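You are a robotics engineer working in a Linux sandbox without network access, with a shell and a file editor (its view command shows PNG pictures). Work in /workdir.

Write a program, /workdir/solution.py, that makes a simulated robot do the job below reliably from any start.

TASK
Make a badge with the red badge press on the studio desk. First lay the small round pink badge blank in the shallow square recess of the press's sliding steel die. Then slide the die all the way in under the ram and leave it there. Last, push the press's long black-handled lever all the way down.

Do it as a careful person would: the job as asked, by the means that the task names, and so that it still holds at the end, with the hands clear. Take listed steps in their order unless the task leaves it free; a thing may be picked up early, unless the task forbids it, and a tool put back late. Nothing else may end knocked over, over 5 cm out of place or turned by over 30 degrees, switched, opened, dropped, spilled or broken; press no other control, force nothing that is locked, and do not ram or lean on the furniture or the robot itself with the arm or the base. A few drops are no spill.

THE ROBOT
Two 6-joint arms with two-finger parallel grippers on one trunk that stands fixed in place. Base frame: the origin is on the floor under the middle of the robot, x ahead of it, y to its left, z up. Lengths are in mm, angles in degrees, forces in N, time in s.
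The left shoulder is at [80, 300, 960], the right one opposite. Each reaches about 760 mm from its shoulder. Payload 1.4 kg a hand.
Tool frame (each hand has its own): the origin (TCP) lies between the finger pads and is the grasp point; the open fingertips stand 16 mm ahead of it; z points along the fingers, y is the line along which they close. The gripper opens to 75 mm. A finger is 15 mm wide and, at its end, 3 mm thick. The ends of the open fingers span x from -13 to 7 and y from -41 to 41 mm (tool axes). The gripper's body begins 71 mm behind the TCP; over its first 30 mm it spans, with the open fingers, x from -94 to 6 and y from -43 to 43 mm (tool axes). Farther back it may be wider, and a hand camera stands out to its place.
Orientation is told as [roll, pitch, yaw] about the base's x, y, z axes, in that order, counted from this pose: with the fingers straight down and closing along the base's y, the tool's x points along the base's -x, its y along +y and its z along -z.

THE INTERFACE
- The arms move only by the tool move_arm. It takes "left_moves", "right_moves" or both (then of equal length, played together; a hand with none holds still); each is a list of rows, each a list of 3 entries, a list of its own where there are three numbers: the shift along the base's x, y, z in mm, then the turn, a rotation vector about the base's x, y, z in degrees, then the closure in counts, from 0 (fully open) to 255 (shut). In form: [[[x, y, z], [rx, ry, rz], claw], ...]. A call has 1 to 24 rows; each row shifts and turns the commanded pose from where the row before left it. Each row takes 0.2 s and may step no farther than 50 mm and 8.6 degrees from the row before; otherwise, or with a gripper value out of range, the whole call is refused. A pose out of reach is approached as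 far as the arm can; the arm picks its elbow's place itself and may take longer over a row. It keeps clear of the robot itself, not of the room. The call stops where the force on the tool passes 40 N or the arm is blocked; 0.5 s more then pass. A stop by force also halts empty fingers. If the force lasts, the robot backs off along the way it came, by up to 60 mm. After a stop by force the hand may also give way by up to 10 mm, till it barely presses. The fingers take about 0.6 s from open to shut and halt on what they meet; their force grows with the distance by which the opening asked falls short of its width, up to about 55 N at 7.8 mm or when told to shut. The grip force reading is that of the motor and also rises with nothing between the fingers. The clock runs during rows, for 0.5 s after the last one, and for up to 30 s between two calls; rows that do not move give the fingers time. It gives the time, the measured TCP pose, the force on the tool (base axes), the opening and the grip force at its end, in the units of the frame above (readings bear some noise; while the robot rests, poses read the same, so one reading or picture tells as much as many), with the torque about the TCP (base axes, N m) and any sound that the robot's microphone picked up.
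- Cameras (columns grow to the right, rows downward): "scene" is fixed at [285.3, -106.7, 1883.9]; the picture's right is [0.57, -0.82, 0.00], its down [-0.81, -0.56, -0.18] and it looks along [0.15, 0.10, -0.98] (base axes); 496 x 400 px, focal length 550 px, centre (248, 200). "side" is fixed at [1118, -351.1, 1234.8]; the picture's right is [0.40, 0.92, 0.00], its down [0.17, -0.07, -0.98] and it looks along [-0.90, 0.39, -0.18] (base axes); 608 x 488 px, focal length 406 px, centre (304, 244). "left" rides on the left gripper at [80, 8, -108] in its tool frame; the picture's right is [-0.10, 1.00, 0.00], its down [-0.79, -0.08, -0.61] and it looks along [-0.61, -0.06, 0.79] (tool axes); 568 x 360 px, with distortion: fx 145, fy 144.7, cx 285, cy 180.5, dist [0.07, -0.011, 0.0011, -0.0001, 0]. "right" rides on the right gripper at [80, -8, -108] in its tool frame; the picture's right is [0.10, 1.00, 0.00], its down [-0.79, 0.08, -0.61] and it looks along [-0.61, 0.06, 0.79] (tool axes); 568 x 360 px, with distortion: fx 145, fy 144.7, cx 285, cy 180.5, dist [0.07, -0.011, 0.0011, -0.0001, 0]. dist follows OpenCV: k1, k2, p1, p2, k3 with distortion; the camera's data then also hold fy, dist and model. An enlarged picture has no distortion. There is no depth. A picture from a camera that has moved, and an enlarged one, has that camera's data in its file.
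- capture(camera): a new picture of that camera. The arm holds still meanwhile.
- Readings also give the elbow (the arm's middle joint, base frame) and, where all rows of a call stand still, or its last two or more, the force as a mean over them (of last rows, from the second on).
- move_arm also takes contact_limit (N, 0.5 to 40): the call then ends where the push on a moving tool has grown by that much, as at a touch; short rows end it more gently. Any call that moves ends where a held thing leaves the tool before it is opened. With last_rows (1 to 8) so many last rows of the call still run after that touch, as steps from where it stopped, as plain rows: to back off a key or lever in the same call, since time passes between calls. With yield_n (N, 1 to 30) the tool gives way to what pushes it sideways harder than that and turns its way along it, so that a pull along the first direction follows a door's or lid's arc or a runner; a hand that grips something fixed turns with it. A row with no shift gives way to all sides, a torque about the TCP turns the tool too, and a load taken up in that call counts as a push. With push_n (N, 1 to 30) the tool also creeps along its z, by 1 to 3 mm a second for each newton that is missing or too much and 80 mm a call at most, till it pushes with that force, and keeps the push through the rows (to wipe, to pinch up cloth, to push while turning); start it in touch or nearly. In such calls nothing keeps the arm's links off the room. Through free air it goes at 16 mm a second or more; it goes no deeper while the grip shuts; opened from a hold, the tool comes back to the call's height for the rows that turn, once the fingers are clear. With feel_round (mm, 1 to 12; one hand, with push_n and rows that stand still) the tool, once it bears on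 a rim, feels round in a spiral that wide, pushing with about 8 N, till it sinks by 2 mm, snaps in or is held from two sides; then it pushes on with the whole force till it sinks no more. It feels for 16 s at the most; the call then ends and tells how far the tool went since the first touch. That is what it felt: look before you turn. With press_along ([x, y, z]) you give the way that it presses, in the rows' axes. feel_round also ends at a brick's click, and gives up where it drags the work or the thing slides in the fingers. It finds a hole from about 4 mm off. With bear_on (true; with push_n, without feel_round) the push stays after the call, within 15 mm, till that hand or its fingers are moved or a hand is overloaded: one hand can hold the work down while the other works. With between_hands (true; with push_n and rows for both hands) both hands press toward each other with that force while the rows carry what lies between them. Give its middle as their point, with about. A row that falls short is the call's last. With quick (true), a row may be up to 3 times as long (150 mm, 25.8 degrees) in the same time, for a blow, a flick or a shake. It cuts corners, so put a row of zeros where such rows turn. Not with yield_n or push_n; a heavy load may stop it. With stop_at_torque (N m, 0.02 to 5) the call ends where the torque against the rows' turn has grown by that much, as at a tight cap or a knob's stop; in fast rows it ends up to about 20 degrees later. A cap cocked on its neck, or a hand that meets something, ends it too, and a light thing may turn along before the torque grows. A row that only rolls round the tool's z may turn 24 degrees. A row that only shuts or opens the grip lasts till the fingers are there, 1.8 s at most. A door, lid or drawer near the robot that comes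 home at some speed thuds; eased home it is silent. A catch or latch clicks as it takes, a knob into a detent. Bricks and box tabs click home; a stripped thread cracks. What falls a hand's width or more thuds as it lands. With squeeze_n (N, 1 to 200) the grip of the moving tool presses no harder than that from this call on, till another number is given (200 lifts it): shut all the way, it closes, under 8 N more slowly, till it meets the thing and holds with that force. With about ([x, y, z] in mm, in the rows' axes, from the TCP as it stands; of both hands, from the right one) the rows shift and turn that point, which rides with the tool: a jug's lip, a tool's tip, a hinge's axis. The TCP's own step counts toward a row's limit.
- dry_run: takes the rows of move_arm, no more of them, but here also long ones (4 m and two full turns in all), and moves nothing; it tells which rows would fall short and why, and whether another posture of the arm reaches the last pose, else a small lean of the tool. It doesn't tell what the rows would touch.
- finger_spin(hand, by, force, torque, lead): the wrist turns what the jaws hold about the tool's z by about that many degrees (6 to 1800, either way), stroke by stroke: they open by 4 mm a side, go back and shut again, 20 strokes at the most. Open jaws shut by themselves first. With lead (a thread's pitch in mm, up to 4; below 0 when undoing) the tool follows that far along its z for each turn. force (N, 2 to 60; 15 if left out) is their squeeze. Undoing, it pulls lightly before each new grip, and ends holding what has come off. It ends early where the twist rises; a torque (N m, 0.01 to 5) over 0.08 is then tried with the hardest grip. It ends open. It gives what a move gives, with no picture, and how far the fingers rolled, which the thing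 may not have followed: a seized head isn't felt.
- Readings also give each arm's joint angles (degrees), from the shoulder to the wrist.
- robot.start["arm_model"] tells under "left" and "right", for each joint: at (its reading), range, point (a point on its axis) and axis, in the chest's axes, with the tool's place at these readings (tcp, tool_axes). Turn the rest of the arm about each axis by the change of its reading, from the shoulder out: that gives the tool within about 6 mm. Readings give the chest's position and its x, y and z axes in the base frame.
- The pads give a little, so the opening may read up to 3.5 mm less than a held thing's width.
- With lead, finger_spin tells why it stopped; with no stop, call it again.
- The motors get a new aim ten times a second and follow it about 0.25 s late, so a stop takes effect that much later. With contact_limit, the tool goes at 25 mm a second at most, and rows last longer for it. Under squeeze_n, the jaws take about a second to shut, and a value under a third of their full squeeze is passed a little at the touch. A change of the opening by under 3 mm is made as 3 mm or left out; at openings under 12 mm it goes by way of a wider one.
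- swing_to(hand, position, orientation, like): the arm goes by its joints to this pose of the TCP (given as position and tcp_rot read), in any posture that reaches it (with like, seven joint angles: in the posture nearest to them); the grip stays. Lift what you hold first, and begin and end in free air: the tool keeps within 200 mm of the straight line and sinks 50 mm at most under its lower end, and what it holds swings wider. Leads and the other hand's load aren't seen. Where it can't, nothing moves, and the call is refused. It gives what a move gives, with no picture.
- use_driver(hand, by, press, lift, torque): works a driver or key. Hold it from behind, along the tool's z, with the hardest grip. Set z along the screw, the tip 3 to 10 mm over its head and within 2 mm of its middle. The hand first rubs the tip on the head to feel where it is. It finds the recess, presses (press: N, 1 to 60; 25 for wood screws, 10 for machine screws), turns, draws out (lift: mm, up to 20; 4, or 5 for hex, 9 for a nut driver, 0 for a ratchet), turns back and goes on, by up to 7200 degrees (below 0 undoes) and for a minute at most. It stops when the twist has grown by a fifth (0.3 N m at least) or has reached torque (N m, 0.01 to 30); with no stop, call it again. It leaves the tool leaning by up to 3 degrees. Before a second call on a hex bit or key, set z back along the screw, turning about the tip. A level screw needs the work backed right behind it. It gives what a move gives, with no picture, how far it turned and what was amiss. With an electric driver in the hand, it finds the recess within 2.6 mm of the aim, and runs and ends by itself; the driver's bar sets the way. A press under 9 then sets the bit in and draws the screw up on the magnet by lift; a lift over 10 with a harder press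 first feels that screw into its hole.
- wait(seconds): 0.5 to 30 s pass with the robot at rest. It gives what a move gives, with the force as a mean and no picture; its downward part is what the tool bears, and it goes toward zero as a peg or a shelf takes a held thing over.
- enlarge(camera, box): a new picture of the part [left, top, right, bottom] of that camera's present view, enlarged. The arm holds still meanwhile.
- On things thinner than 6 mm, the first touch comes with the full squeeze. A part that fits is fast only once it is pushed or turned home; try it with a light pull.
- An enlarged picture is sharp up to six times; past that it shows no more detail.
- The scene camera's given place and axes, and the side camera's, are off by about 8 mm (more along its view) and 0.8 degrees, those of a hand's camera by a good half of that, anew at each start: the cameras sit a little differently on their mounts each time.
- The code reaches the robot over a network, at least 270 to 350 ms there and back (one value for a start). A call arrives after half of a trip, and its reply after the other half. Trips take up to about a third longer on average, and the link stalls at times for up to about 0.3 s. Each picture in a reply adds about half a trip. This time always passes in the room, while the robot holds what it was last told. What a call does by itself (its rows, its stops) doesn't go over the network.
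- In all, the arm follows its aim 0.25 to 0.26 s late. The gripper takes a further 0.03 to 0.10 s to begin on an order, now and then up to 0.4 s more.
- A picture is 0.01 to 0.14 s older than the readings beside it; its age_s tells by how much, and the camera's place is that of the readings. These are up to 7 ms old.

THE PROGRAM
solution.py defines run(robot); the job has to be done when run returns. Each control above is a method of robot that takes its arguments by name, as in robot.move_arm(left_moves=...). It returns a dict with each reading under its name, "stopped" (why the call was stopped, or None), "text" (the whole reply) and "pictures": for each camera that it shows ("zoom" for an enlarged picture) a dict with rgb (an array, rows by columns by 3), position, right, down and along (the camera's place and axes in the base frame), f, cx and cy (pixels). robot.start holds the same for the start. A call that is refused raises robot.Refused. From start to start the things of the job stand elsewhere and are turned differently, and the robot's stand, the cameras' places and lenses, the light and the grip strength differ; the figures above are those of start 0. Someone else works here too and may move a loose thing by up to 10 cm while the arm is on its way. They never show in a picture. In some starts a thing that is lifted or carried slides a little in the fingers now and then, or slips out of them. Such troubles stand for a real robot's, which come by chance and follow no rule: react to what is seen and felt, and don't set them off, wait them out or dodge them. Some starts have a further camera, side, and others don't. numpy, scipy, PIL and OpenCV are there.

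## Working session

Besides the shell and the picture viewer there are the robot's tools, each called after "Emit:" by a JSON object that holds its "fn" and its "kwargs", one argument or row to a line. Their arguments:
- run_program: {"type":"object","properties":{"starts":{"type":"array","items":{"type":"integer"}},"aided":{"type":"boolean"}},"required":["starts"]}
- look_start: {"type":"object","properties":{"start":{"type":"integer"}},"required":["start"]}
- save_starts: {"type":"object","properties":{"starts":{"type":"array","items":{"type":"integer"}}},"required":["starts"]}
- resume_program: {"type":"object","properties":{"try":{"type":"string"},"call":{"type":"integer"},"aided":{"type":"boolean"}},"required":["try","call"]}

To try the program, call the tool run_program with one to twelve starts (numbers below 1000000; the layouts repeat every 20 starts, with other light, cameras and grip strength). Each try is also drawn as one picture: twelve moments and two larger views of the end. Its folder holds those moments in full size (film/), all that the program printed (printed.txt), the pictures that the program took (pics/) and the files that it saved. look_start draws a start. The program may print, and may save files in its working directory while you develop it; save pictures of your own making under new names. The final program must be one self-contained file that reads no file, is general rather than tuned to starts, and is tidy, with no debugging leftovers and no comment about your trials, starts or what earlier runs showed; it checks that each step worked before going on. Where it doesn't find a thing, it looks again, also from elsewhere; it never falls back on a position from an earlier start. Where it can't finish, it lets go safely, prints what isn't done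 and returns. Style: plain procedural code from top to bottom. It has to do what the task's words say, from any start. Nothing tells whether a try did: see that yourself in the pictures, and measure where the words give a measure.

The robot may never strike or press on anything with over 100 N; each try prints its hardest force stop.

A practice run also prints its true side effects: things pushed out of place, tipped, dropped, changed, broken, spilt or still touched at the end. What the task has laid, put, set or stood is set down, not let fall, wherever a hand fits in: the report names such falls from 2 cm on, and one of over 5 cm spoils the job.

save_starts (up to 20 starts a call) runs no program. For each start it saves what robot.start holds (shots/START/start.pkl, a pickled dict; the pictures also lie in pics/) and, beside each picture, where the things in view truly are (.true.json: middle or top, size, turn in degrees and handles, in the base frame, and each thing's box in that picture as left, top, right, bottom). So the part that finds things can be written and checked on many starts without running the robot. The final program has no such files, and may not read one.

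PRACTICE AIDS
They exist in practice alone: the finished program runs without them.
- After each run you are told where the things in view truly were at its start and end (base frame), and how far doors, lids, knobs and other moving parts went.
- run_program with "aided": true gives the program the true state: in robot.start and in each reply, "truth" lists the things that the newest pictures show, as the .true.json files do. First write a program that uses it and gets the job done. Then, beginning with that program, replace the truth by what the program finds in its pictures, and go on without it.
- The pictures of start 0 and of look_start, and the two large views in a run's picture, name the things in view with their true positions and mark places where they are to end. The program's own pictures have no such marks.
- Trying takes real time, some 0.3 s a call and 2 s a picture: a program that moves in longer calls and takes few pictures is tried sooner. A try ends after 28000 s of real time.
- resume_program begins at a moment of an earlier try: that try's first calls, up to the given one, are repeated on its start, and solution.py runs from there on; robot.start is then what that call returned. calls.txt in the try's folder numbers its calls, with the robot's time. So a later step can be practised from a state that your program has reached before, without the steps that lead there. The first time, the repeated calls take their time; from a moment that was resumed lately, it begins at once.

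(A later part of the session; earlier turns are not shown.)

View /workdir/runs/062_start1017/film.png

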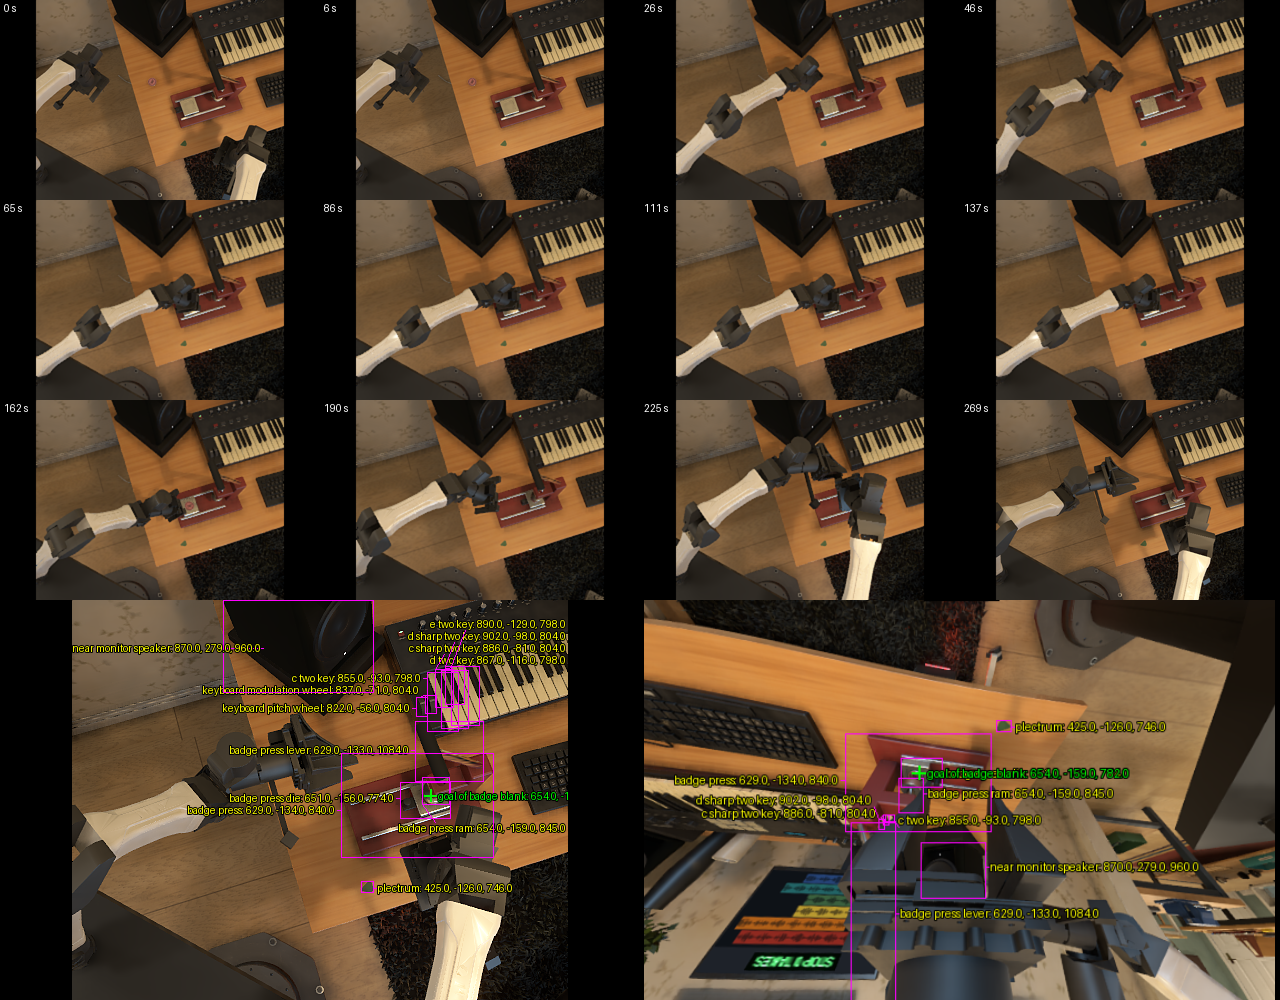

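View /workdir/runs/063_start1013/my_end.png

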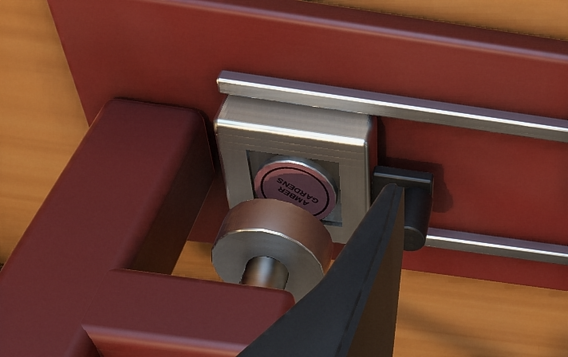

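Emit:
{"fn": "run_program", "kwargs": {
  "starts": [1020,1023,1024,1025,1026,1027,1028,1029,1030,1031]
}}

```text
start 1020: the program ran to its end; ended at 181 s after 110 calls; force stops 0; side effects: none; picture: runs/064_start1020/film.png
truly, at the start (base frame, mm): badge blank middle [556.0, 42.0, 747.0], turned 167.0 degrees; badge press die cup top [502.0, -78.0, 782.0], turned -135.0 degrees; badge press die middle [499.0, -75.0, 774.0], slid to 0.0 (shut 0.0, open 115.0); badge press lever middle [558.0, -133.0, 1084.0], turned to -0.0 degrees (shut 0.0, open 55.0); plectrum middle [354.0, -126.0, 746.0], turned -135.0 degrees; badge press ram middle [583.0, -159.0, 845.0], slid to 0.0 (shut 0.0, open 29.0); badge press middle [559.0, -134.0, 840.0], turned -135.0 degrees; near monitor speaker middle [799.0, 279.0, 960.0], turned -14.0 degrees; speaker wedge middle [793.0, 254.0, 781.0], turned -14.0 degrees; keyboard pitch wheel middle [752.0, -56.0, 804.0], turned to -0.0 degrees (shut -40.0, open 40.0); keyboard modulation wheel middle [767.0, -71.0, 804.0], turned to -0.0 degrees (shut -40.0, open 40.0); c two key middle [784.0, -93.0, 798.0], slid to -0.0 (shut 0.0, open 9.0); d two key middle [796.0, -116.0, 798.0], slid to -0.0 (shut 0.0, open 9.0)
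truly, at the end (base frame, mm): badge blank middle [-22557.0, -58761.0, -99998.0], turned 129.0 degrees; badge press die cup top [583.0, -159.0, 782.0], turned -135.0 degrees; badge press die middle [580.0, -156.0, 774.0], slid to 115.0 (shut 0.0, open 115.0); badge press lever middle [558.0, -133.0, 1084.0], turned to -0.0 degrees (shut 0.0, open 55.0); badge press ram middle [583.0, -159.0, 845.0], slid to 0.0 (shut 0.0, open 29.0); plectrum middle [354.0, -126.0, 746.0], turned -135.0 degrees; badge press middle [559.0, -134.0, 840.0], turned -135.0 degrees; keyboard pitch wheel middle [752.0, -56.0, 804.0], turned to -0.0 degrees (shut -40.0, open 40.0); keyboard modulation wheel middle [767.0, -71.0, 804.0], turned to -0.0 degrees (shut -40.0, open 40.0); c two key middle [784.0, -93.0, 798.0], slid to -0.0 (shut 0.0, open 9.0); d two key middle [796.0, -116.0, 798.0], slid to -0.0 (shut 0.0, open 9.0); near monitor speaker middle [799.0, 279.0, 960.0], turned -14.0 degrees; c sharp two key middle [815.0, -81.0, 804.0], slid to -0.0 (shut 0.0, open 9.0)
truly, parts that move: badge press die slides from 0 (shut) to 115 (open) mm: 0 at the start, 0 to 115 on the way, 115 at the end; badge press lever turns from 0 (shut) to 55 (open) degrees: -0 at the start, -0 to 51.3 on the way, -0 at the end; badge press ram slides from 0 (shut) to 29 (open) mm: 0 at the start, 0 to 27 on the way, 0 at the end; keyboard pitch wheel turns from -40 (shut) to 40 (open) degrees: -0 at the start, -0 to -0 on the way, -0 at the end; keyboard modulation wheel turns from -40 (shut) to 40 (open) degrees: -0 at the start, -0 to -0 on the way, -0 at the end; c two key slides from 0 (shut) to 9 (open) mm: -0 at the start, -0 to -0 on the way, -0 at the end; d two key slides from 0 (shut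) to 9 (open) mm: -0 at the start, -0 to -0 on the way, -0 at the end; c sharp two key slides from 0 (shut) to 9 (open) mm: -0 at the start, -0 to -0 on the way, -0 at the end
Done: the blank lies in the recess, the die is in and the lever has been all the way down.

start 1023: the program ran to its end; ended at 198 s after 119 calls; force stops 0; side effects: none; picture: runs/064_start1023/film.png
truly, at the start (base frame, mm): badge blank middle [530.0, 60.0, 747.0], turned -81.0 degrees; badge press die cup top [502.0, -78.0, 782.0], turned -135.0 degrees; badge press die middle [499.0, -75.0, 774.0], slid to 0.0 (shut 0.0, open 115.0); badge press lever middle [558.0, -133.0, 1084.0], turned to -0.0 degrees (shut 0.0, open 55.0); plectrum middle [354.0, -126.0, 746.0], turned -135.0 degrees; badge press ram middle [583.0, -159.0, 845.0], slid to 0.0 (shut 0.0, open 29.0); badge press middle [559.0, -134.0, 840.0], turned -135.0 degrees; near monitor speaker middle [799.0, 279.0, 960.0], turned -14.0 degrees; speaker wedge middle [793.0, 254.0, 781.0], turned -14.0 degrees; keyboard pitch wheel middle [752.0, -56.0, 804.0], turned to -0.0 degrees (shut -40.0, open 40.0); keyboard modulation wheel middle [767.0, -71.0, 804.0], turned to -0.0 degrees (shut -40.0, open 40.0); c two key middle [784.0, -93.0, 798.0], slid to -0.0 (shut 0.0, open 9.0); d two key middle [796.0, -116.0, 798.0], slid to -0.0 (shut 0.0, open 9.0)
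truly, at the end (base frame, mm): badge blank middle [-22557.0, -58761.0, -99998.0], turned -118.0 degrees; badge press die cup top [583.0, -159.0, 782.0], turned -135.0 degrees; badge press die middle [580.0, -156.0, 774.0], slid to 115.0 (shut 0.0, open 115.0); badge press lever middle [558.0, -133.0, 1084.0], turned to -0.0 degrees (shut 0.0, open 55.0); badge press ram middle [583.0, -159.0, 845.0], slid to 0.0 (shut 0.0, open 29.0); plectrum middle [354.0, -126.0, 746.0], turned -135.0 degrees; badge press middle [559.0, -134.0, 840.0], turned -135.0 degrees; keyboard pitch wheel middle [752.0, -56.0, 804.0], turned to -0.0 degrees (shut -40.0, open 40.0); keyboard modulation wheel middle [767.0, -71.0, 804.0], turned to -0.0 degrees (shut -40.0, open 40.0); c two key middle [784.0, -93.0, 798.0], slid to -0.0 (shut 0.0, open 9.0); d two key middle [796.0, -116.0, 798.0], slid to -0.0 (shut 0.0, open 9.0); c sharp two key middle [815.0, -81.0, 804.0], slid to -0.0 (shut 0.0, open 9.0); near monitor speaker middle [799.0, 279.0, 960.0], turned -14.0 degrees
truly, parts that move: badge press die slides from 0 (shut) to 115 (open) mm: 0 at the start, 0 to 115 on the way, 115 at the end; badge press lever turns from 0 (shut) to 55 (open) degrees: -0 at the start, -0 to 51.3 on the way, -0 at the end; badge press ram slides from 0 (shut) to 29 (open) mm: 0 at the start, 0 to 27 on the way, 0 at the end; keyboard pitch wheel turns from -40 (shut) to 40 (open) degrees: -0 at the start, -0 to -0 on the way, -0 at the end; keyboard modulation wheel turns from -40 (shut) to 40 (open) degrees: -0 at the start, -0 to -0 on the way, -0 at the end; c two key slides from 0 (shut) to 9 (open) mm: -0 at the start, -0 to -0 on the way, -0 at the end; d two key slides from 0 (shut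) to 9 (open) mm: -0 at the start, -0 to -0 on the way, -0 at the end; c sharp two key slides from 0 (shut) to 9 (open) mm: -0 at the start, -0 to -0 on the way, -0 at the end
Done: the blank lies in the recess, the die is in and the lever has been all the way down.

start 1024: the program ran to its end; ended at 193 s after 118 calls; force stops 0; side effects: none; picture: runs/064_start1024/film.png
truly, at the start (base frame, mm): badge blank middle [513.0, 114.0, 747.0], turned -107.0 degrees; badge press die cup top [537.0, -113.0, 782.0], turned -135.0 degrees; badge press die middle [534.0, -110.0, 774.0], slid to 0.0 (shut 0.0, open 115.0); badge press lever middle [593.0, -169.0, 1084.0], turned to -0.0 degrees (shut 0.0, open 55.0); plectrum middle [389.0, -162.0, 746.0], turned -135.0 degrees; badge press ram middle [619.0, -194.0, 845.0], slid to 0.0 (shut 0.0, open 29.0); badge press middle [594.0, -170.0, 840.0], turned -135.0 degrees; near monitor speaker middle [834.0, 244.0, 960.0], turned -14.0 degrees
truly, at the end (base frame, mm): badge blank middle [-22521.0, -58796.0, -99998.0], turned -149.0 degrees; badge press die cup top [619.0, -194.0, 782.0], turned -135.0 degrees; badge press die middle [615.0, -191.0, 774.0], slid to 115.0 (shut 0.0, open 115.0); badge press lever middle [593.0, -169.0, 1084.0], turned to -0.0 degrees (shut 0.0, open 55.0); badge press ram middle [619.0, -194.0, 845.0], slid to 0.0 (shut 0.0, open 29.0); plectrum middle [389.0, -162.0, 746.0], turned -135.0 degrees; badge press middle [594.0, -170.0, 840.0], turned -135.0 degrees; keyboard pitch wheel middle [787.0, -91.0, 804.0], turned to -0.0 degrees (shut -40.0, open 40.0); keyboard modulation wheel middle [802.0, -106.0, 804.0], turned to -0.0 degrees (shut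 -40.0, open 40.0); c two key middle [819.0, -129.0, 798.0], slid to -0.0 (shut 0.0, open 9.0); d two key middle [832.0, -152.0, 798.0], slid to -0.0 (shut 0.0, open 9.0); c sharp two key middle [850.0, -116.0, 804.0], slid to -0.0 (shut 0.0, open 9.0); near monitor speaker middle [834.0, 244.0, 960.0], turned -14.0 degrees; d sharp two key middle [867.0, -133.0, 804.0], slid to -0.0 (shut 0.0, open 9.0); e two key middle [855.0, -164.0, 798.0], slid to -0.0 (shut 0.0, open 9.0)
truly, parts that move: badge press die slides from 0 (shut) to 115 (open) mm: 0 at the start, 0 to 115 on the way, 115 at the end; badge press lever turns from 0 (shut) to 55 (open) degrees: -0 at the start, -0 to 51.3 on the way, -0 at the end; badge press ram slides from 0 (shut) to 29 (open) mm: 0 at the start, 0 to 27 on the way, 0 at the end; keyboard pitch wheel turns from -40 (shut) to 40 (open) degrees: -0 at the start, -0 to -0 on the way, -0 at the end; keyboard modulation wheel turns from -40 (shut) to 40 (open) degrees: -0 at the start, -0 to -0 on the way, -0 at the end; c two key slides from 0 (shut) to 9 (open) mm: -0 at the start, -0 to -0 on the way, -0 at the end; d two key slides from 0 (shut) to 9 (open) mm: -0 at the start, -0 to -0 on the way, -0 at the end; c sharp two key slides from 0 (shut) to 9 (open) mm: -0 at the start, -0 to -0 on the way, -0 at the end
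Done: the blank lies in the recess, the die is in and the lever has been all the way down.

start 1025: the program ran to its end; ended at 199 s after 120 calls; force stops 0; side effects: none; picture: runs/064_start1025/film.png
truly, at the start (base frame, mm): badge blank middle [549.0, 150.0, 747.0], turned -34.0 degrees; badge press die cup top [502.0, -78.0, 782.0], turned -135.0 degrees; badge press die middle [499.0, -75.0, 774.0], slid to 0.0 (shut 0.0, open 115.0); badge press lever middle [558.0, -133.0, 1084.0], turned to -0.0 degrees (shut 0.0, open 55.0); plectrum middle [354.0, -126.0, 746.0], turned -135.0 degrees; badge press ram middle [583.0, -159.0, 845.0], slid to 0.0 (shut 0.0, open 29.0); badge press middle [559.0, -134.0, 840.0], turned -135.0 degrees; near monitor speaker middle [799.0, 279.0, 960.0], turned -14.0 degrees; speaker wedge middle [793.0, 254.0, 781.0], turned -14.0 degrees; keyboard pitch wheel middle [752.0, -56.0, 804.0], turned to -0.0 degrees (shut -40.0, open 40.0); keyboard modulation wheel middle [767.0, -71.0, 804.0], turned to -0.0 degrees (shut -40.0, open 40.0); c two key middle [784.0, -93.0, 798.0], slid to -0.0 (shut 0.0, open 9.0); d two key middle [796.0, -116.0, 798.0], slid to -0.0 (shut 0.0, open 9.0)
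truly, at the end (base frame, mm): badge blank middle [-22557.0, -58761.0, -99998.0], turned -81.0 degrees; badge press die cup top [583.0, -159.0, 782.0], turned -135.0 degrees; badge press die middle [580.0, -156.0, 774.0], slid to 115.0 (shut 0.0, open 115.0); badge press lever middle [558.0, -133.0, 1084.0], turned to -0.0 degrees (shut 0.0, open 55.0); badge press ram middle [583.0, -159.0, 845.0], slid to 0.0 (shut 0.0, open 29.0); plectrum middle [354.0, -126.0, 746.0], turned -135.0 degrees; badge press middle [559.0, -134.0, 840.0], turned -135.0 degrees; keyboard pitch wheel middle [752.0, -56.0, 804.0], turned to -0.0 degrees (shut -40.0, open 40.0); keyboard modulation wheel middle [767.0, -71.0, 804.0], turned to -0.0 degrees (shut -40.0, open 40.0); c two key middle [784.0, -93.0, 798.0], slid to -0.0 (shut 0.0, open 9.0); d two key middle [796.0, -116.0, 798.0], slid to -0.0 (shut 0.0, open 9.0); c sharp two key middle [815.0, -81.0, 804.0], slid to -0.0 (shut 0.0, open 9.0); near monitor speaker middle [799.0, 279.0, 960.0], turned -14.0 degrees
truly, parts that move: badge press die slides from 0 (shut) to 115 (open) mm: 0 at the start, 0 to 115 on the way, 115 at the end; badge press lever turns from 0 (shut) to 55 (open) degrees: -0 at the start, -0 to 51.3 on the way, -0 at the end; badge press ram slides from 0 (shut) to 29 (open) mm: 0 at the start, 0 to 27 on the way, 0 at the end; keyboard pitch wheel turns from -40 (shut) to 40 (open) degrees: -0 at the start, -0 to -0 on the way, -0 at the end; keyboard modulation wheel turns from -40 (shut) to 40 (open) degrees: -0 at the start, -0 to -0 on the way, -0 at the end; c two key slides from 0 (shut) to 9 (open) mm: -0 at the start, -0 to -0 on the way, -0 at the end; d two key slides from 0 (shut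) to 9 (open) mm: -0 at the start, -0 to -0 on the way, -0 at the end; c sharp two key slides from 0 (shut) to 9 (open) mm: -0 at the start, -0 to -0 on the way, -0 at the end
Done: the blank lies in the recess, the die is in and the lever has been all the way down.

start 1026: the program ran to its end; ended at 190 s after 121 calls; force stops 0; side effects: none; picture: runs/064_start1026/film.png
truly, at the start (base frame, mm): badge blank middle [583.0, 89.0, 747.0], turned -159.0 degrees; badge press die cup top [537.0, -113.0, 782.0], turned -135.0 degrees; badge press die middle [534.0, -110.0, 774.0], slid to 0.0 (shut 0.0, open 115.0); badge press lever middle [593.0, -169.0, 1084.0], turned to -0.0 degrees (shut 0.0, open 55.0); plectrum middle [389.0, -162.0, 746.0], turned -135.0 degrees; badge press ram middle [619.0, -194.0, 845.0], slid to 0.0 (shut 0.0, open 29.0); badge press middle [594.0, -170.0, 840.0], turned -135.0 degrees; near monitor speaker middle [834.0, 244.0, 960.0], turned -14.0 degrees
truly, at the end (base frame, mm): badge blank middle [-22521.0, -58796.0, -99998.0], turned 158.0 degrees; badge press die cup top [619.0, -194.0, 782.0], turned -135.0 degrees; badge press die middle [616.0, -191.0, 774.0], slid to 115.0 (shut 0.0, open 115.0); badge press lever middle [593.0, -169.0, 1084.0], turned to -0.0 degrees (shut 0.0, open 55.0); badge press ram middle [619.0, -194.0, 845.0], slid to 0.0 (shut 0.0, open 29.0); plectrum middle [389.0, -162.0, 746.0], turned -135.0 degrees; badge press middle [594.0, -170.0, 840.0], turned -135.0 degrees; keyboard pitch wheel middle [787.0, -91.0, 804.0], turned to -0.0 degrees (shut -40.0, open 40.0); keyboard modulation wheel middle [802.0, -106.0, 804.0], turned to -0.0 degrees (shut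 -40.0, open 40.0); c two key middle [819.0, -129.0, 798.0], slid to -0.0 (shut 0.0, open 9.0); d two key middle [832.0, -152.0, 798.0], slid to -0.0 (shut 0.0, open 9.0); c sharp two key middle [850.0, -116.0, 804.0], slid to -0.0 (shut 0.0, open 9.0); near monitor speaker middle [834.0, 244.0, 960.0], turned -14.0 degrees; d sharp two key middle [867.0, -133.0, 804.0], slid to -0.0 (shut 0.0, open 9.0); e two key middle [855.0, -164.0, 798.0], slid to -0.0 (shut 0.0, open 9.0)
truly, parts that move: badge press die slides from 0 (shut) to 115 (open) mm: 0 at the start, 0 to 115 on the way, 115 at the end; badge press lever turns from 0 (shut) to 55 (open) degrees: -0 at the start, -0 to 51.3 on the way, -0 at the end; badge press ram slides from 0 (shut) to 29 (open) mm: 0 at the start, 0 to 27 on the way, 0 at the end; keyboard pitch wheel turns from -40 (shut) to 40 (open) degrees: -0 at the start, -0 to -0 on the way, -0 at the end; keyboard modulation wheel turns from -40 (shut) to 40 (open) degrees: -0 at the start, -0 to -0 on the way, -0 at the end; c two key slides from 0 (shut) to 9 (open) mm: -0 at the start, -0 to -0 on the way, -0 at the end; d two key slides from 0 (shut) to 9 (open) mm: -0 at the start, -0 to -0 on the way, -0 at the end; c sharp two key slides from 0 (shut) to 9 (open) mm: -0 at the start, -0 to -0 on the way, -0 at the end
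Done: the blank lies in the recess, the die is in and the lever has been all the way down.

start 1027: the program ran to its end; ended at 168 s after 101 calls; force stops 0; side effects: none; picture: runs/064_start1027/film.png
truly, at the start (base frame, mm): badge blank middle [556.0, 105.0, 747.0], turned -167.0 degrees; badge press die cup top [467.0, -113.0, 782.0], turned -135.0 degrees; badge press die middle [463.0, -110.0, 774.0], slid to 0.0 (shut 0.0, open 115.0); badge press lever middle [522.0, -169.0, 1084.0], turned to -0.0 degrees (shut 0.0, open 55.0); badge press ram middle [548.0, -194.0, 845.0], slid to 0.0 (shut 0.0, open 29.0); badge press middle [523.0, -170.0, 840.0], turned -135.0 degrees; plectrum middle [319.0, -162.0, 746.0], turned -135.0 degrees; near monitor speaker middle [764.0, 244.0, 960.0], turned -14.0 degrees; speaker wedge middle [757.0, 218.0, 781.0], turned -14.0 degrees; keyboard pitch wheel middle [716.0, -91.0, 804.0], turned to -0.0 degrees (shut -40.0, open 40.0); keyboard modulation wheel middle [731.0, -106.0, 804.0], turned to -0.0 degrees (shut -40.0, open 40.0); c two key middle [748.0, -129.0, 798.0], slid to -0.0 (shut 0.0, open 9.0); d two key middle [761.0, -152.0, 798.0], slid to -0.0 (shut 0.0, open 9.0); space bar middle [732.0, -509.0, 764.0], slid to -0.0 (shut 0.0, open 2.0); e two key middle [784.0, -164.0, 798.0], slid to -0.0 (shut 0.0, open 9.0); f two key middle [798.0, -178.0, 798.0], slid to -0.0 (shut 0.0, open 9.0)
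truly, at the end (base frame, mm): badge blank middle [-22592.0, -58796.0, -99998.0], turned 149.0 degrees; badge press die cup top [548.0, -194.0, 782.0], turned -135.0 degrees; badge press die middle [545.0, -191.0, 774.0], slid to 115.0 (shut 0.0, open 115.0); badge press lever middle [522.0, -169.0, 1084.0], turned to -0.0 degrees (shut 0.0, open 55.0); plectrum middle [319.0, -162.0, 746.0], turned -135.0 degrees; badge press ram middle [548.0, -194.0, 845.0], slid to 0.0 (shut 0.0, open 29.0); badge press middle [523.0, -170.0, 840.0], turned -135.0 degrees; keyboard pitch wheel middle [716.0, -91.0, 804.0], turned to -0.0 degrees (shut -40.0, open 40.0); keyboard modulation wheel middle [731.0, -106.0, 804.0], turned to -0.0 degrees (shut -40.0, open 40.0); c two key middle [748.0, -129.0, 798.0], slid to -0.0 (shut 0.0, open 9.0); d two key middle [761.0, -152.0, 798.0], slid to -0.0 (shut 0.0, open 9.0); near monitor speaker middle [764.0, 244.0, 960.0], turned -14.0 degrees; c sharp two key middle [780.0, -116.0, 804.0], slid to -0.0 (shut 0.0, open 9.0)
truly, parts that move: badge press die slides from 0 (shut) to 115 (open) mm: 0 at the start, 0 to 115 on the way, 115 at the end; badge press lever turns from 0 (shut) to 55 (open) degrees: -0 at the start, -0 to 51.3 on the way, -0 at the end; badge press ram slides from 0 (shut) to 29 (open) mm: 0 at the start, 0 to 27 on the way, 0 at the end; keyboard pitch wheel turns from -40 (shut) to 40 (open) degrees: -0 at the start, -0 to -0 on the way, -0 at the end; keyboard modulation wheel turns from -40 (shut) to 40 (open) degrees: -0 at the start, -0 to -0 on the way, -0 at the end; c two key slides from 0 (shut) to 9 (open) mm: -0 at the start, -0 to -0 on the way, -0 at the end; d two key slides from 0 (shut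) to 9 (open) mm: -0 at the start, -0 to -0 on the way, -0 at the end; space bar slides from 0 (shut) to 2 (open) mm: -0 at the start, -0 to -0 on the way, -0 at the end
Done: the blank lies in the recess, the die is in and the lever has been all the way down.

start 1028: the program ran to its end; ended at 208 s after 126 calls; force stops 0; side effects: none; picture: runs/064_start1028/film.png
truly, at the start (base frame, mm): badge blank middle [468.0, -18.0, 747.0], turned -36.0 degrees; badge press die cup top [502.0, -148.0, 782.0], turned -135.0 degrees; badge press die middle [499.0, -145.0, 774.0], slid to 0.0 (shut 0.0, open 115.0); badge press lever middle [558.0, -204.0, 1084.0], turned to -0.0 degrees (shut 0.0, open 55.0); plectrum middle [354.0, -197.0, 746.0], turned -135.0 degrees; badge press ram middle [583.0, -230.0, 845.0], slid to 0.0 (shut 0.0, open 29.0); badge press middle [559.0, -205.0, 840.0], turned -135.0 degrees; keyboard pitch wheel middle [752.0, -127.0, 804.0], turned to -0.0 degrees (shut -40.0, open 40.0); keyboard modulation wheel middle [767.0, -141.0, 804.0], turned to -0.0 degrees (shut -40.0, open 40.0); c two key middle [784.0, -164.0, 798.0], slid to -0.0 (shut 0.0, open 9.0); near monitor speaker middle [799.0, 209.0, 960.0], turned -14.0 degrees; d two key middle [796.0, -187.0, 798.0], slid to -0.0 (shut 0.0, open 9.0); speaker wedge middle [793.0, 183.0, 781.0], turned -14.0 degrees; e two key middle [819.0, -199.0, 798.0], slid to -0.0 (shut 0.0, open 9.0); c sharp two key middle [815.0, -152.0, 804.0], slid to -0.0 (shut 0.0, open 9.0)
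truly, at the end (base frame, mm): badge blank middle [-22557.0, -58831.0, -99998.0], turned -21.0 degrees; badge press die cup top [583.0, -230.0, 782.0], turned -135.0 degrees; badge press die middle [580.0, -227.0, 774.0], slid to 115.0 (shut 0.0, open 115.0); badge press lever middle [558.0, -204.0, 1084.0], turned to -0.0 degrees (shut 0.0, open 55.0); badge press ram middle [583.0, -230.0, 845.0], slid to 0.0 (shut 0.0, open 29.0); plectrum middle [354.0, -197.0, 746.0], turned -135.0 degrees; badge press middle [559.0, -205.0, 840.0], turned -135.0 degrees; keyboard pitch wheel middle [752.0, -127.0, 804.0], turned to -0.0 degrees (shut -40.0, open 40.0); keyboard modulation wheel middle [767.0, -141.0, 804.0], turned to -0.0 degrees (shut -40.0, open 40.0); c two key middle [784.0, -164.0, 798.0], slid to -0.0 (shut 0.0, open 9.0); d two key middle [796.0, -187.0, 798.0], slid to -0.0 (shut 0.0, open 9.0); c sharp two key middle [815.0, -152.0, 804.0], slid to -0.0 (shut 0.0, open 9.0); near monitor speaker middle [799.0, 209.0, 960.0], turned -14.0 degrees
truly, parts that move: badge press die slides from 0 (shut) to 115 (open) mm: 0 at the start, 0 to 115 on the way, 115 at the end; badge press lever turns from 0 (shut) to 55 (open) degrees: -0 at the start, -0 to 51.3 on the way, -0 at the end; badge press ram slides from 0 (shut) to 29 (open) mm: 0 at the start, 0 to 27 on the way, 0 at the end; keyboard pitch wheel turns from -40 (shut) to 40 (open) degrees: -0 at the start, -0 to -0 on the way, -0 at the end; keyboard modulation wheel turns from -40 (shut) to 40 (open) degrees: -0 at the start, -0 to -0 on the way, -0 at the end; c two key slides from 0 (shut) to 9 (open) mm: -0 at the start, -0 to -0 on the way, -0 at the end; d two key slides from 0 (shut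) to 9 (open) mm: -0 at the start, -0 to -0 on the way, -0 at the end; e two key slides from 0 (shut) to 9 (open) mm: -0 at the start, -0 to -0 on the way, -0 at the end
Done: the blank lies in the recess, the die is in and the lever has been all the way down.

start 1029: the program ran to its end; ended at 216 s after 132 calls; force stops 0; side effects: none; picture: runs/064_start1029/film.png
truly, at the start (base frame, mm): badge blank middle [508.0, 69.0, 747.0], turned -28.0 degrees; badge press die cup top [502.0, -148.0, 782.0], turned -135.0 degrees; badge press die middle [499.0, -145.0, 774.0], slid to 0.0 (shut 0.0, open 115.0); badge press lever middle [558.0, -204.0, 1084.0], turned to -0.0 degrees (shut 0.0, open 55.0); plectrum middle [354.0, -197.0, 746.0], turned -135.0 degrees; badge press ram middle [583.0, -230.0, 845.0], slid to 0.0 (shut 0.0, open 29.0); badge press middle [559.0, -205.0, 840.0], turned -135.0 degrees; keyboard pitch wheel middle [752.0, -127.0, 804.0], turned to -0.0 degrees (shut -40.0, open 40.0); keyboard modulation wheel middle [767.0, -141.0, 804.0], turned to -0.0 degrees (shut -40.0, open 40.0); near monitor speaker middle [799.0, 209.0, 960.0], turned -14.0 degrees; c two key middle [784.0, -164.0, 798.0], slid to -0.0 (shut 0.0, open 9.0); d two key middle [796.0, -187.0, 798.0], slid to -0.0 (shut 0.0, open 9.0); speaker wedge middle [793.0, 183.0, 781.0], turned -14.0 degrees; e two key middle [819.0, -199.0, 798.0], slid to -0.0 (shut 0.0, open 9.0)
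truly, at the end (base frame, mm): badge blank middle [-22557.0, -58831.0, -99998.0], turned -39.0 degrees; badge press die cup top [583.0, -230.0, 782.0], turned -135.0 degrees; badge press die middle [580.0, -227.0, 774.0], slid to 115.0 (shut 0.0, open 115.0); badge press lever middle [558.0, -204.0, 1084.0], turned to -0.0 degrees (shut 0.0, open 55.0); badge press ram middle [583.0, -230.0, 845.0], slid to 0.0 (shut 0.0, open 29.0); plectrum middle [354.0, -197.0, 746.0], turned -135.0 degrees; badge press middle [559.0, -205.0, 840.0], turned -135.0 degrees; keyboard pitch wheel middle [752.0, -127.0, 804.0], turned to -0.0 degrees (shut -40.0, open 40.0); keyboard modulation wheel middle [767.0, -141.0, 804.0], turned to -0.0 degrees (shut -40.0, open 40.0); c two key middle [784.0, -164.0, 798.0], slid to -0.0 (shut 0.0, open 9.0); d two key middle [796.0, -187.0, 798.0], slid to -0.0 (shut 0.0, open 9.0); c sharp two key middle [815.0, -152.0, 804.0], slid to -0.0 (shut 0.0, open 9.0); near monitor speaker middle [799.0, 209.0, 960.0], turned -14.0 degrees
truly, parts that move: badge press die slides from 0 (shut) to 115 (open) mm: 0 at the start, 0 to 115 on the way, 115 at the end; badge press lever turns from 0 (shut) to 55 (open) degrees: -0 at the start, -0 to 51.3 on the way, -0 at the end; badge press ram slides from 0 (shut) to 29 (open) mm: 0 at the start, 0 to 27 on the way, 0 at the end; keyboard pitch wheel turns from -40 (shut) to 40 (open) degrees: -0 at the start, -0 to -0 on the way, -0 at the end; keyboard modulation wheel turns from -40 (shut) to 40 (open) degrees: -0 at the start, -0 to -0 on the way, -0 at the end; c two key slides from 0 (shut) to 9 (open) mm: -0 at the start, -0 to -0 on the way, -0 at the end; d two key slides from 0 (shut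) to 9 (open) mm: -0 at the start, -0 to -0 on the way, -0 at the end; e two key slides from 0 (shut) to 9 (open) mm: -0 at the start, -0 to -0 on the way, -0 at the end
Done: the blank lies in the recess, the die is in and the lever has been all the way down.

start 1030: the program ran to its end; ended at 218 s after 132 calls; force stops 0; side effects: none; picture: runs/064_start1030/film.png
truly, at the start (base frame, mm): badge blank middle [441.0, 123.0, 747.0], turned -159.0 degrees; badge press die cup top [502.0, -78.0, 782.0], turned -135.0 degrees; badge press die middle [499.0, -75.0, 774.0], slid to 0.0 (shut 0.0, open 115.0); badge press lever middle [558.0, -133.0, 1084.0], turned to -0.0 degrees (shut 0.0, open 55.0); plectrum middle [354.0, -126.0, 746.0], turned -135.0 degrees; badge press ram middle [583.0, -159.0, 845.0], slid to 0.0 (shut 0.0, open 29.0); badge press middle [559.0, -134.0, 840.0], turned -135.0 degrees; near monitor speaker middle [799.0, 279.0, 960.0], turned -14.0 degrees; speaker wedge middle [793.0, 254.0, 781.0], turned -14.0 degrees; keyboard pitch wheel middle [752.0, -56.0, 804.0], turned to -0.0 degrees (shut -40.0, open 40.0); keyboard modulation wheel middle [767.0, -71.0, 804.0], turned to -0.0 degrees (shut -40.0, open 40.0); c two key middle [784.0, -93.0, 798.0], slid to -0.0 (shut 0.0, open 9.0); d two key middle [796.0, -116.0, 798.0], slid to -0.0 (shut 0.0, open 9.0)
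truly, at the end (base frame, mm): badge blank middle [-22557.0, -58761.0, -99998.0], turned -156.0 degrees; badge press die cup top [583.0, -159.0, 782.0], turned -135.0 degrees; badge press die middle [580.0, -156.0, 774.0], slid to 115.0 (shut 0.0, open 115.0); badge press lever middle [558.0, -133.0, 1084.0], turned to -0.0 degrees (shut 0.0, open 55.0); badge press ram middle [583.0, -159.0, 845.0], slid to 0.0 (shut 0.0, open 29.0); plectrum middle [354.0, -126.0, 746.0], turned -135.0 degrees; badge press middle [559.0, -134.0, 840.0], turned -135.0 degrees; keyboard pitch wheel middle [752.0, -56.0, 804.0], turned to -0.0 degrees (shut -40.0, open 40.0); keyboard modulation wheel middle [767.0, -71.0, 804.0], turned to -0.0 degrees (shut -40.0, open 40.0); c two key middle [784.0, -93.0, 798.0], slid to -0.0 (shut 0.0, open 9.0); d two key middle [796.0, -116.0, 798.0], slid to -0.0 (shut 0.0, open 9.0); c sharp two key middle [815.0, -81.0, 804.0], slid to -0.0 (shut 0.0, open 9.0); near monitor speaker middle [799.0, 279.0, 960.0], turned -14.0 degrees
truly, parts that move: badge press die slides from 0 (shut) to 115 (open) mm: 0 at the start, 0 to 115 on the way, 115 at the end; badge press lever turns from 0 (shut) to 55 (open) degrees: -0 at the start, -0 to 51.3 on the way, -0 at the end; badge press ram slides from 0 (shut) to 29 (open) mm: 0 at the start, 0 to 27 on the way, 0 at the end; keyboard pitch wheel turns from -40 (shut) to 40 (open) degrees: -0 at the start, -0 to -0 on the way, -0 at the end; keyboard modulation wheel turns from -40 (shut) to 40 (open) degrees: -0 at the start, -0 to -0 on the way, -0 at the end; c two key slides from 0 (shut) to 9 (open) mm: -0 at the start, -0 to -0 on the way, -0 at the end; d two key slides from 0 (shut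) to 9 (open) mm: -0 at the start, -0 to -0 on the way, -0 at the end; c sharp two key slides from 0 (shut) to 9 (open) mm: -0 at the start, -0 to -0 on the way, -0 at the end
Done: the blank lies in the recess, the die is in and the lever has been all the way down.

start 1031: the program ran to its end; ended at 331 s after 165 calls; force stops 0; side effects: badger die was not taken as far as it goes; picture: runs/064_start1031/film.png
truly, at the start (base frame, mm): badge blank middle [628.0, 181.0, 747.0], turned 128.0 degrees; badge press die cup top [573.0, -78.0, 782.0], turned -135.0 degrees; badge press die middle [570.0, -75.0, 774.0], slid to 0.0 (shut 0.0, open 115.0); badge press lever middle [628.0, -133.0, 1084.0], turned to -0.0 degrees (shut 0.0, open 55.0); plectrum middle [425.0, -126.0, 746.0], turned -135.0 degrees; badge press ram middle [654.0, -159.0, 845.0], slid to 0.0 (shut 0.0, open 29.0); badge press middle [629.0, -134.0, 840.0], turned -135.0 degrees
truly, at the end (base frame, mm): badge blank middle [696.0, 74.0, 747.0], turned -115.0 degrees; badge press die cup top [573.0, -78.0, 782.0], turned -135.0 degrees; badge press die middle [570.0, -75.0, 774.0], slid to 0.0 (shut 0.0, open 115.0); badge press lever middle [628.0, -133.0, 1084.0], turned to -0.0 degrees (shut 0.0, open 55.0); badge press ram middle [654.0, -159.0, 845.0], slid to 0.0 (shut 0.0, open 29.0); badge press middle [629.0, -134.0, 840.0], turned -135.0 degrees; plectrum middle [425.0, -126.0, 746.0], turned -135.0 degrees; keyboard pitch wheel middle [822.0, -56.0, 804.0], turned to -0.0 degrees (shut -40.0, open 40.0); keyboard modulation wheel middle [837.0, -71.0, 804.0], turned to -0.0 degrees (shut -40.0, open 40.0); c two key middle [855.0, -93.0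, 798.0], slid to -0.0 (shut 0.0, open 9.0); d two key middle [867.0, -116.0, 798.0], slid to -0.0 (shut 0.0, open 9.0); c sharp two key middle [886.0, -81.0, 804.0], slid to -0.0 (shut 0.0, open 9.0); e two key middle [890.0, -129.0, 798.0], slid to -0.0 (shut 0.0, open 9.0); d sharp two key middle [902.0, -98.0, 804.0], slid to -0.0 (shut 0.0, open 9.0); f two key middle [904.0, -143.0, 798.0], slid to -0.0 (shut 0.0, open 9.0); g two key middle [917.0, -166.0, 798.0], slid to -0.0 (shut 0.0, open 9.0)
truly, parts that move: badge press die slides from 0 (shut) to 115 (open) mm: 0 at the start, 0 to 0 on the way, 0 at the end; badge press lever turns from 0 (shut) to 55 (open) degrees: -0 at the start, -0 to -0 on the way, -0 at the end; badge press ram slides from 0 (shut) to 29 (open) mm: 0 at the start, 0 to 0 on the way, 0 at the end; keyboard pitch wheel turns from -40 (shut) to 40 (open) degrees: -0 at the start, -0 to -0 on the way, -0 at the end; keyboard modulation wheel turns from -40 (shut) to 40 (open) degrees: -0 at the start, -0 to -0 on the way, -0 at the end; c two key slides from 0 (shut) to 9 (open) mm: -0 at the start, -0 to -0 on the way, -0 at the end; d two key slides from 0 (shut) to 9 (open) mm: -0 at the start, -0 to -0 on the way, -0 at the end; c sharp two key slides from 0 (shut) to 9 (open) mm: -0 at the start, -0 to -0 on the way, -0 at the end
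Not done: laying the blank in the recess, sliding the die in, pushing the lever down (the blank was not found).
```

View /workdir/runs/064_start1031/film.png

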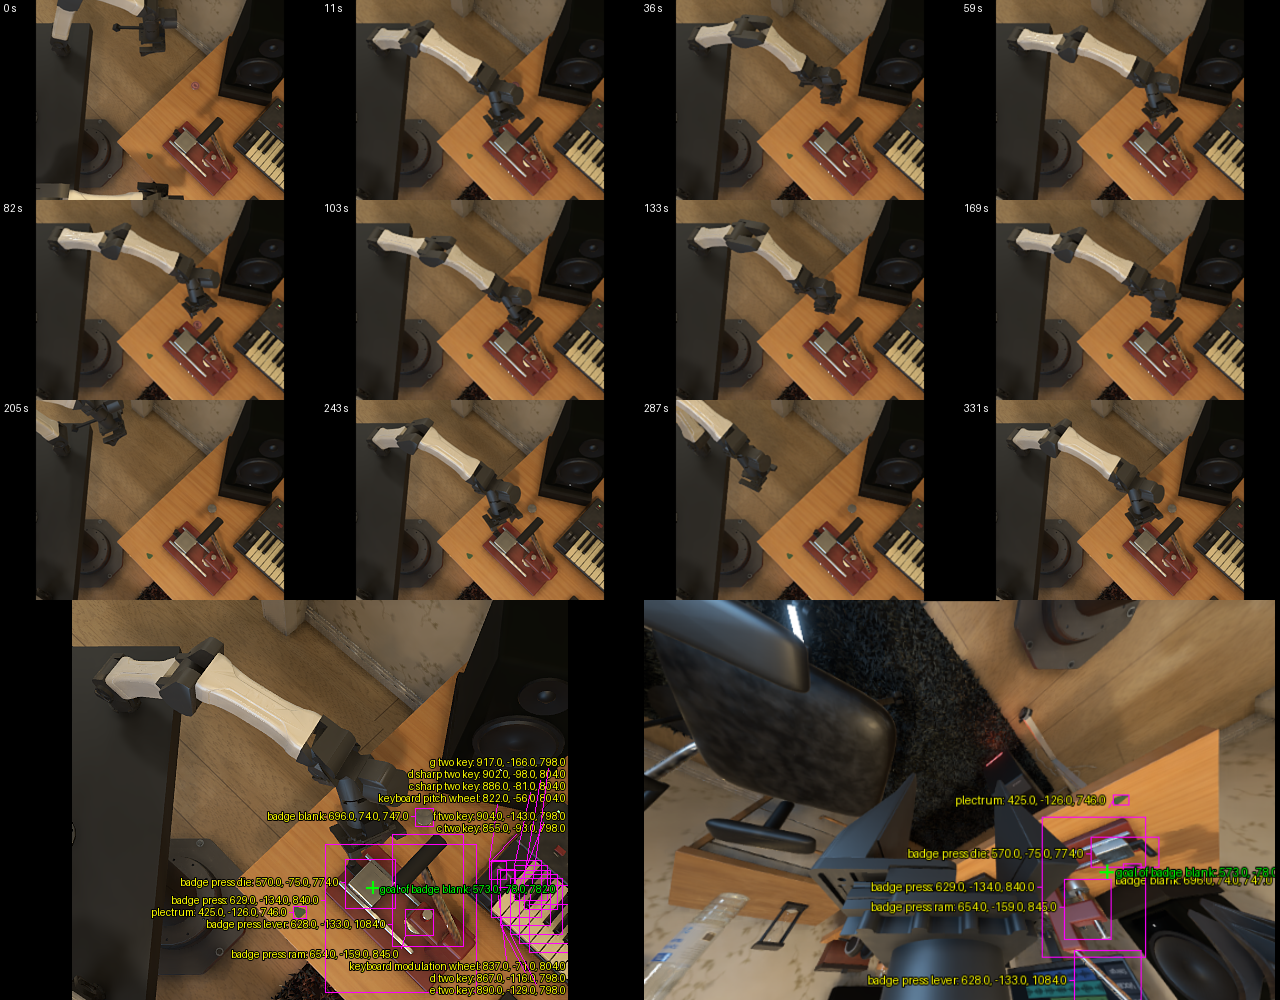

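```bash
cd /workdir && cat runs/064_start1031/calls.txt | cut -c1-170; ls runs/064_start1031/pics | wc -l; ls runs/064_start1031
```

```text
1 0.2 s capture
2 5.5 s move_arm
3 5.8 s capture
4 6.3 s enlarge
5 10.6 s move_arm
6 10.9 s enlarge
7 14.6 s move_arm
8 16.0 s move_arm
9 17.5 s move_arm
10 17.8 s enlarge
11 19.6 s move_arm
12 20.0 s enlarge
13 22.5 s move_arm
14 23.6 s move_arm
15 24.8 s move_arm
16 25.8 s move_arm
17 26.1 s enlarge
18 28.8 s move_arm
19 31.8 s move_arm
20 32.1 s enlarge
21 35.8 s move_arm
22 36.1 s enlarge
23 39.3 s move_arm
24 39.7 s enlarge
25 41.9 s move_arm
26 43.4 s move_arm
27 44.6 s move_arm
28 44.9 s enlarge
29 47.4 s move_arm
30 48.4 s move_arm
31 51.8 s move_arm
32 53.6 s move_arm
33 55.1 s move_arm
34 55.4 s capture
35 55.9 s enlarge
36 59.5 s move_arm
37 60.5 s move_arm
38 61.6 s move_arm
39 62.7 s move_arm
40 63.0 s enlarge
41 64.6 s enlarge
42 66.7 s move_arm
43 67.9 s move_arm
44 69.0 s move_arm
45 70.0 s move_arm
46 72.3 s move_arm
47 74.6 s move_arm
48 76.6 s move_arm
49 78.6 s move_arm
50 79.8 s move_arm
51 80.9 s move_arm
52 82.0 s move_arm
53 82.4 s enlarge
54 83.0 s enlarge
55 85.8 s capture
56 86.3 s enlarge
57 89.1 s enlarge
58 90.1 s enlarge
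59 91.1 s capture
60 91.6 s enlarge
61 96.1 s move_arm
62 97.1 s move_arm
63 97.5 s enlarge
64 98.2 s enlarge
65 100.5 s move_arm
66 101.8 s move_arm
67 102.8 s move_arm
68 103.9 s move_arm
69 106.2 s move_arm
70 109.9 s move_arm
71 111.7 s move_arm
72 113.9 s move_arm
73 115.1 s move_arm
74 116.2 s move_arm
75 116.5 s enlarge
76 118.6 s move_arm
77 121.6 s move_arm
78 121.9 s enlarge
79 125.2 s move_arm
80 125.5 s enlarge
81 128.8 s move_arm
82 129.1 s enlarge
83 131.6 s move_arm
84 133.0 s move_arm
85 134.2 s move_arm
86 134.6 s enlarge
87 137.6 s move_arm
88 139.5 s move_arm
89 140.9 s move_arm
90 141.2 s capture
91 141.8 s enlarge
92 144.4 s enlarge
93 146.8 s enlarge
94 147.9 s capture
95 148.4 s enlarge
96 151.4 s enlarge
97 154.7 s enlarge
98 158.1 s capture
99 158.6 s enlarge
100 162.3 s enlarge
101 165.8 s enlarge
102 169.0 s capture
103 169.6 s enlarge
104 172.2 s enlarge
105 174.7 s enlarge
106 178.3 s capture
107 178.8 s enlarge
108 182.5 s enlarge
109 185.5 s enlarge
110 188.9 s capture
111 189.4 s enlarge
112 192.8 s enlarge
113 195.8 s enlarge
114 203.2 s move_arm
115 204.2 s move_arm
116 204.5 s capture
117 208.3 s capture
118 208.8 s enlarge
119 212.1 s enlarge
120 215.5 s enlarge
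121 218.5 s capture
122 219.0 s enlarge
123 222.2 s enlarge
124 225.0 s enlarge
125 231.1 s move_arm
126 231.4 s enlarge
127 233.0 s capture
128 233.5 s enlarge
129 236.0 s enlarge
130 237.0 s enlarge
131 243.4 s capture
132 243.9 s enlarge
133 246.9 s enlarge
134 250.1 s enlarge
135 253.2 s capture
136 253.7 s enlarge
137 257.5 s enlarge
138 260.6 s enlarge
139 266.1 s move_arm
140 266.5 s capture
141 270.0 s capture
142 270.5 s enlarge
143 273.7 s enlarge
144 276.9 s enlarge
145 280.1 s capture
146 280.6 s enlarge
147 284.0 s enlarge
148 287.2 s enlarge
149 292.5 s move_arm
150 292.9 s enlarge
151 297.5 s move_arm
152 297.8 s capture
153 301.4 s capture
154 301.9 s enlarge
155 305.4 s enlarge
156 308.7 s enlarge
157 311.9 s capture
158 312.4 s enlarge
159 315.8 s enlarge
160 318.9 s enlarge
161 325.1 s move_arm
162 325.4 s enlarge
163 328.1 s move_arm
164 329.3 s move_arm
165 330.9 s move_arm
200
calls.txt
film
film.png
pics
printed.txt
solution.py
```

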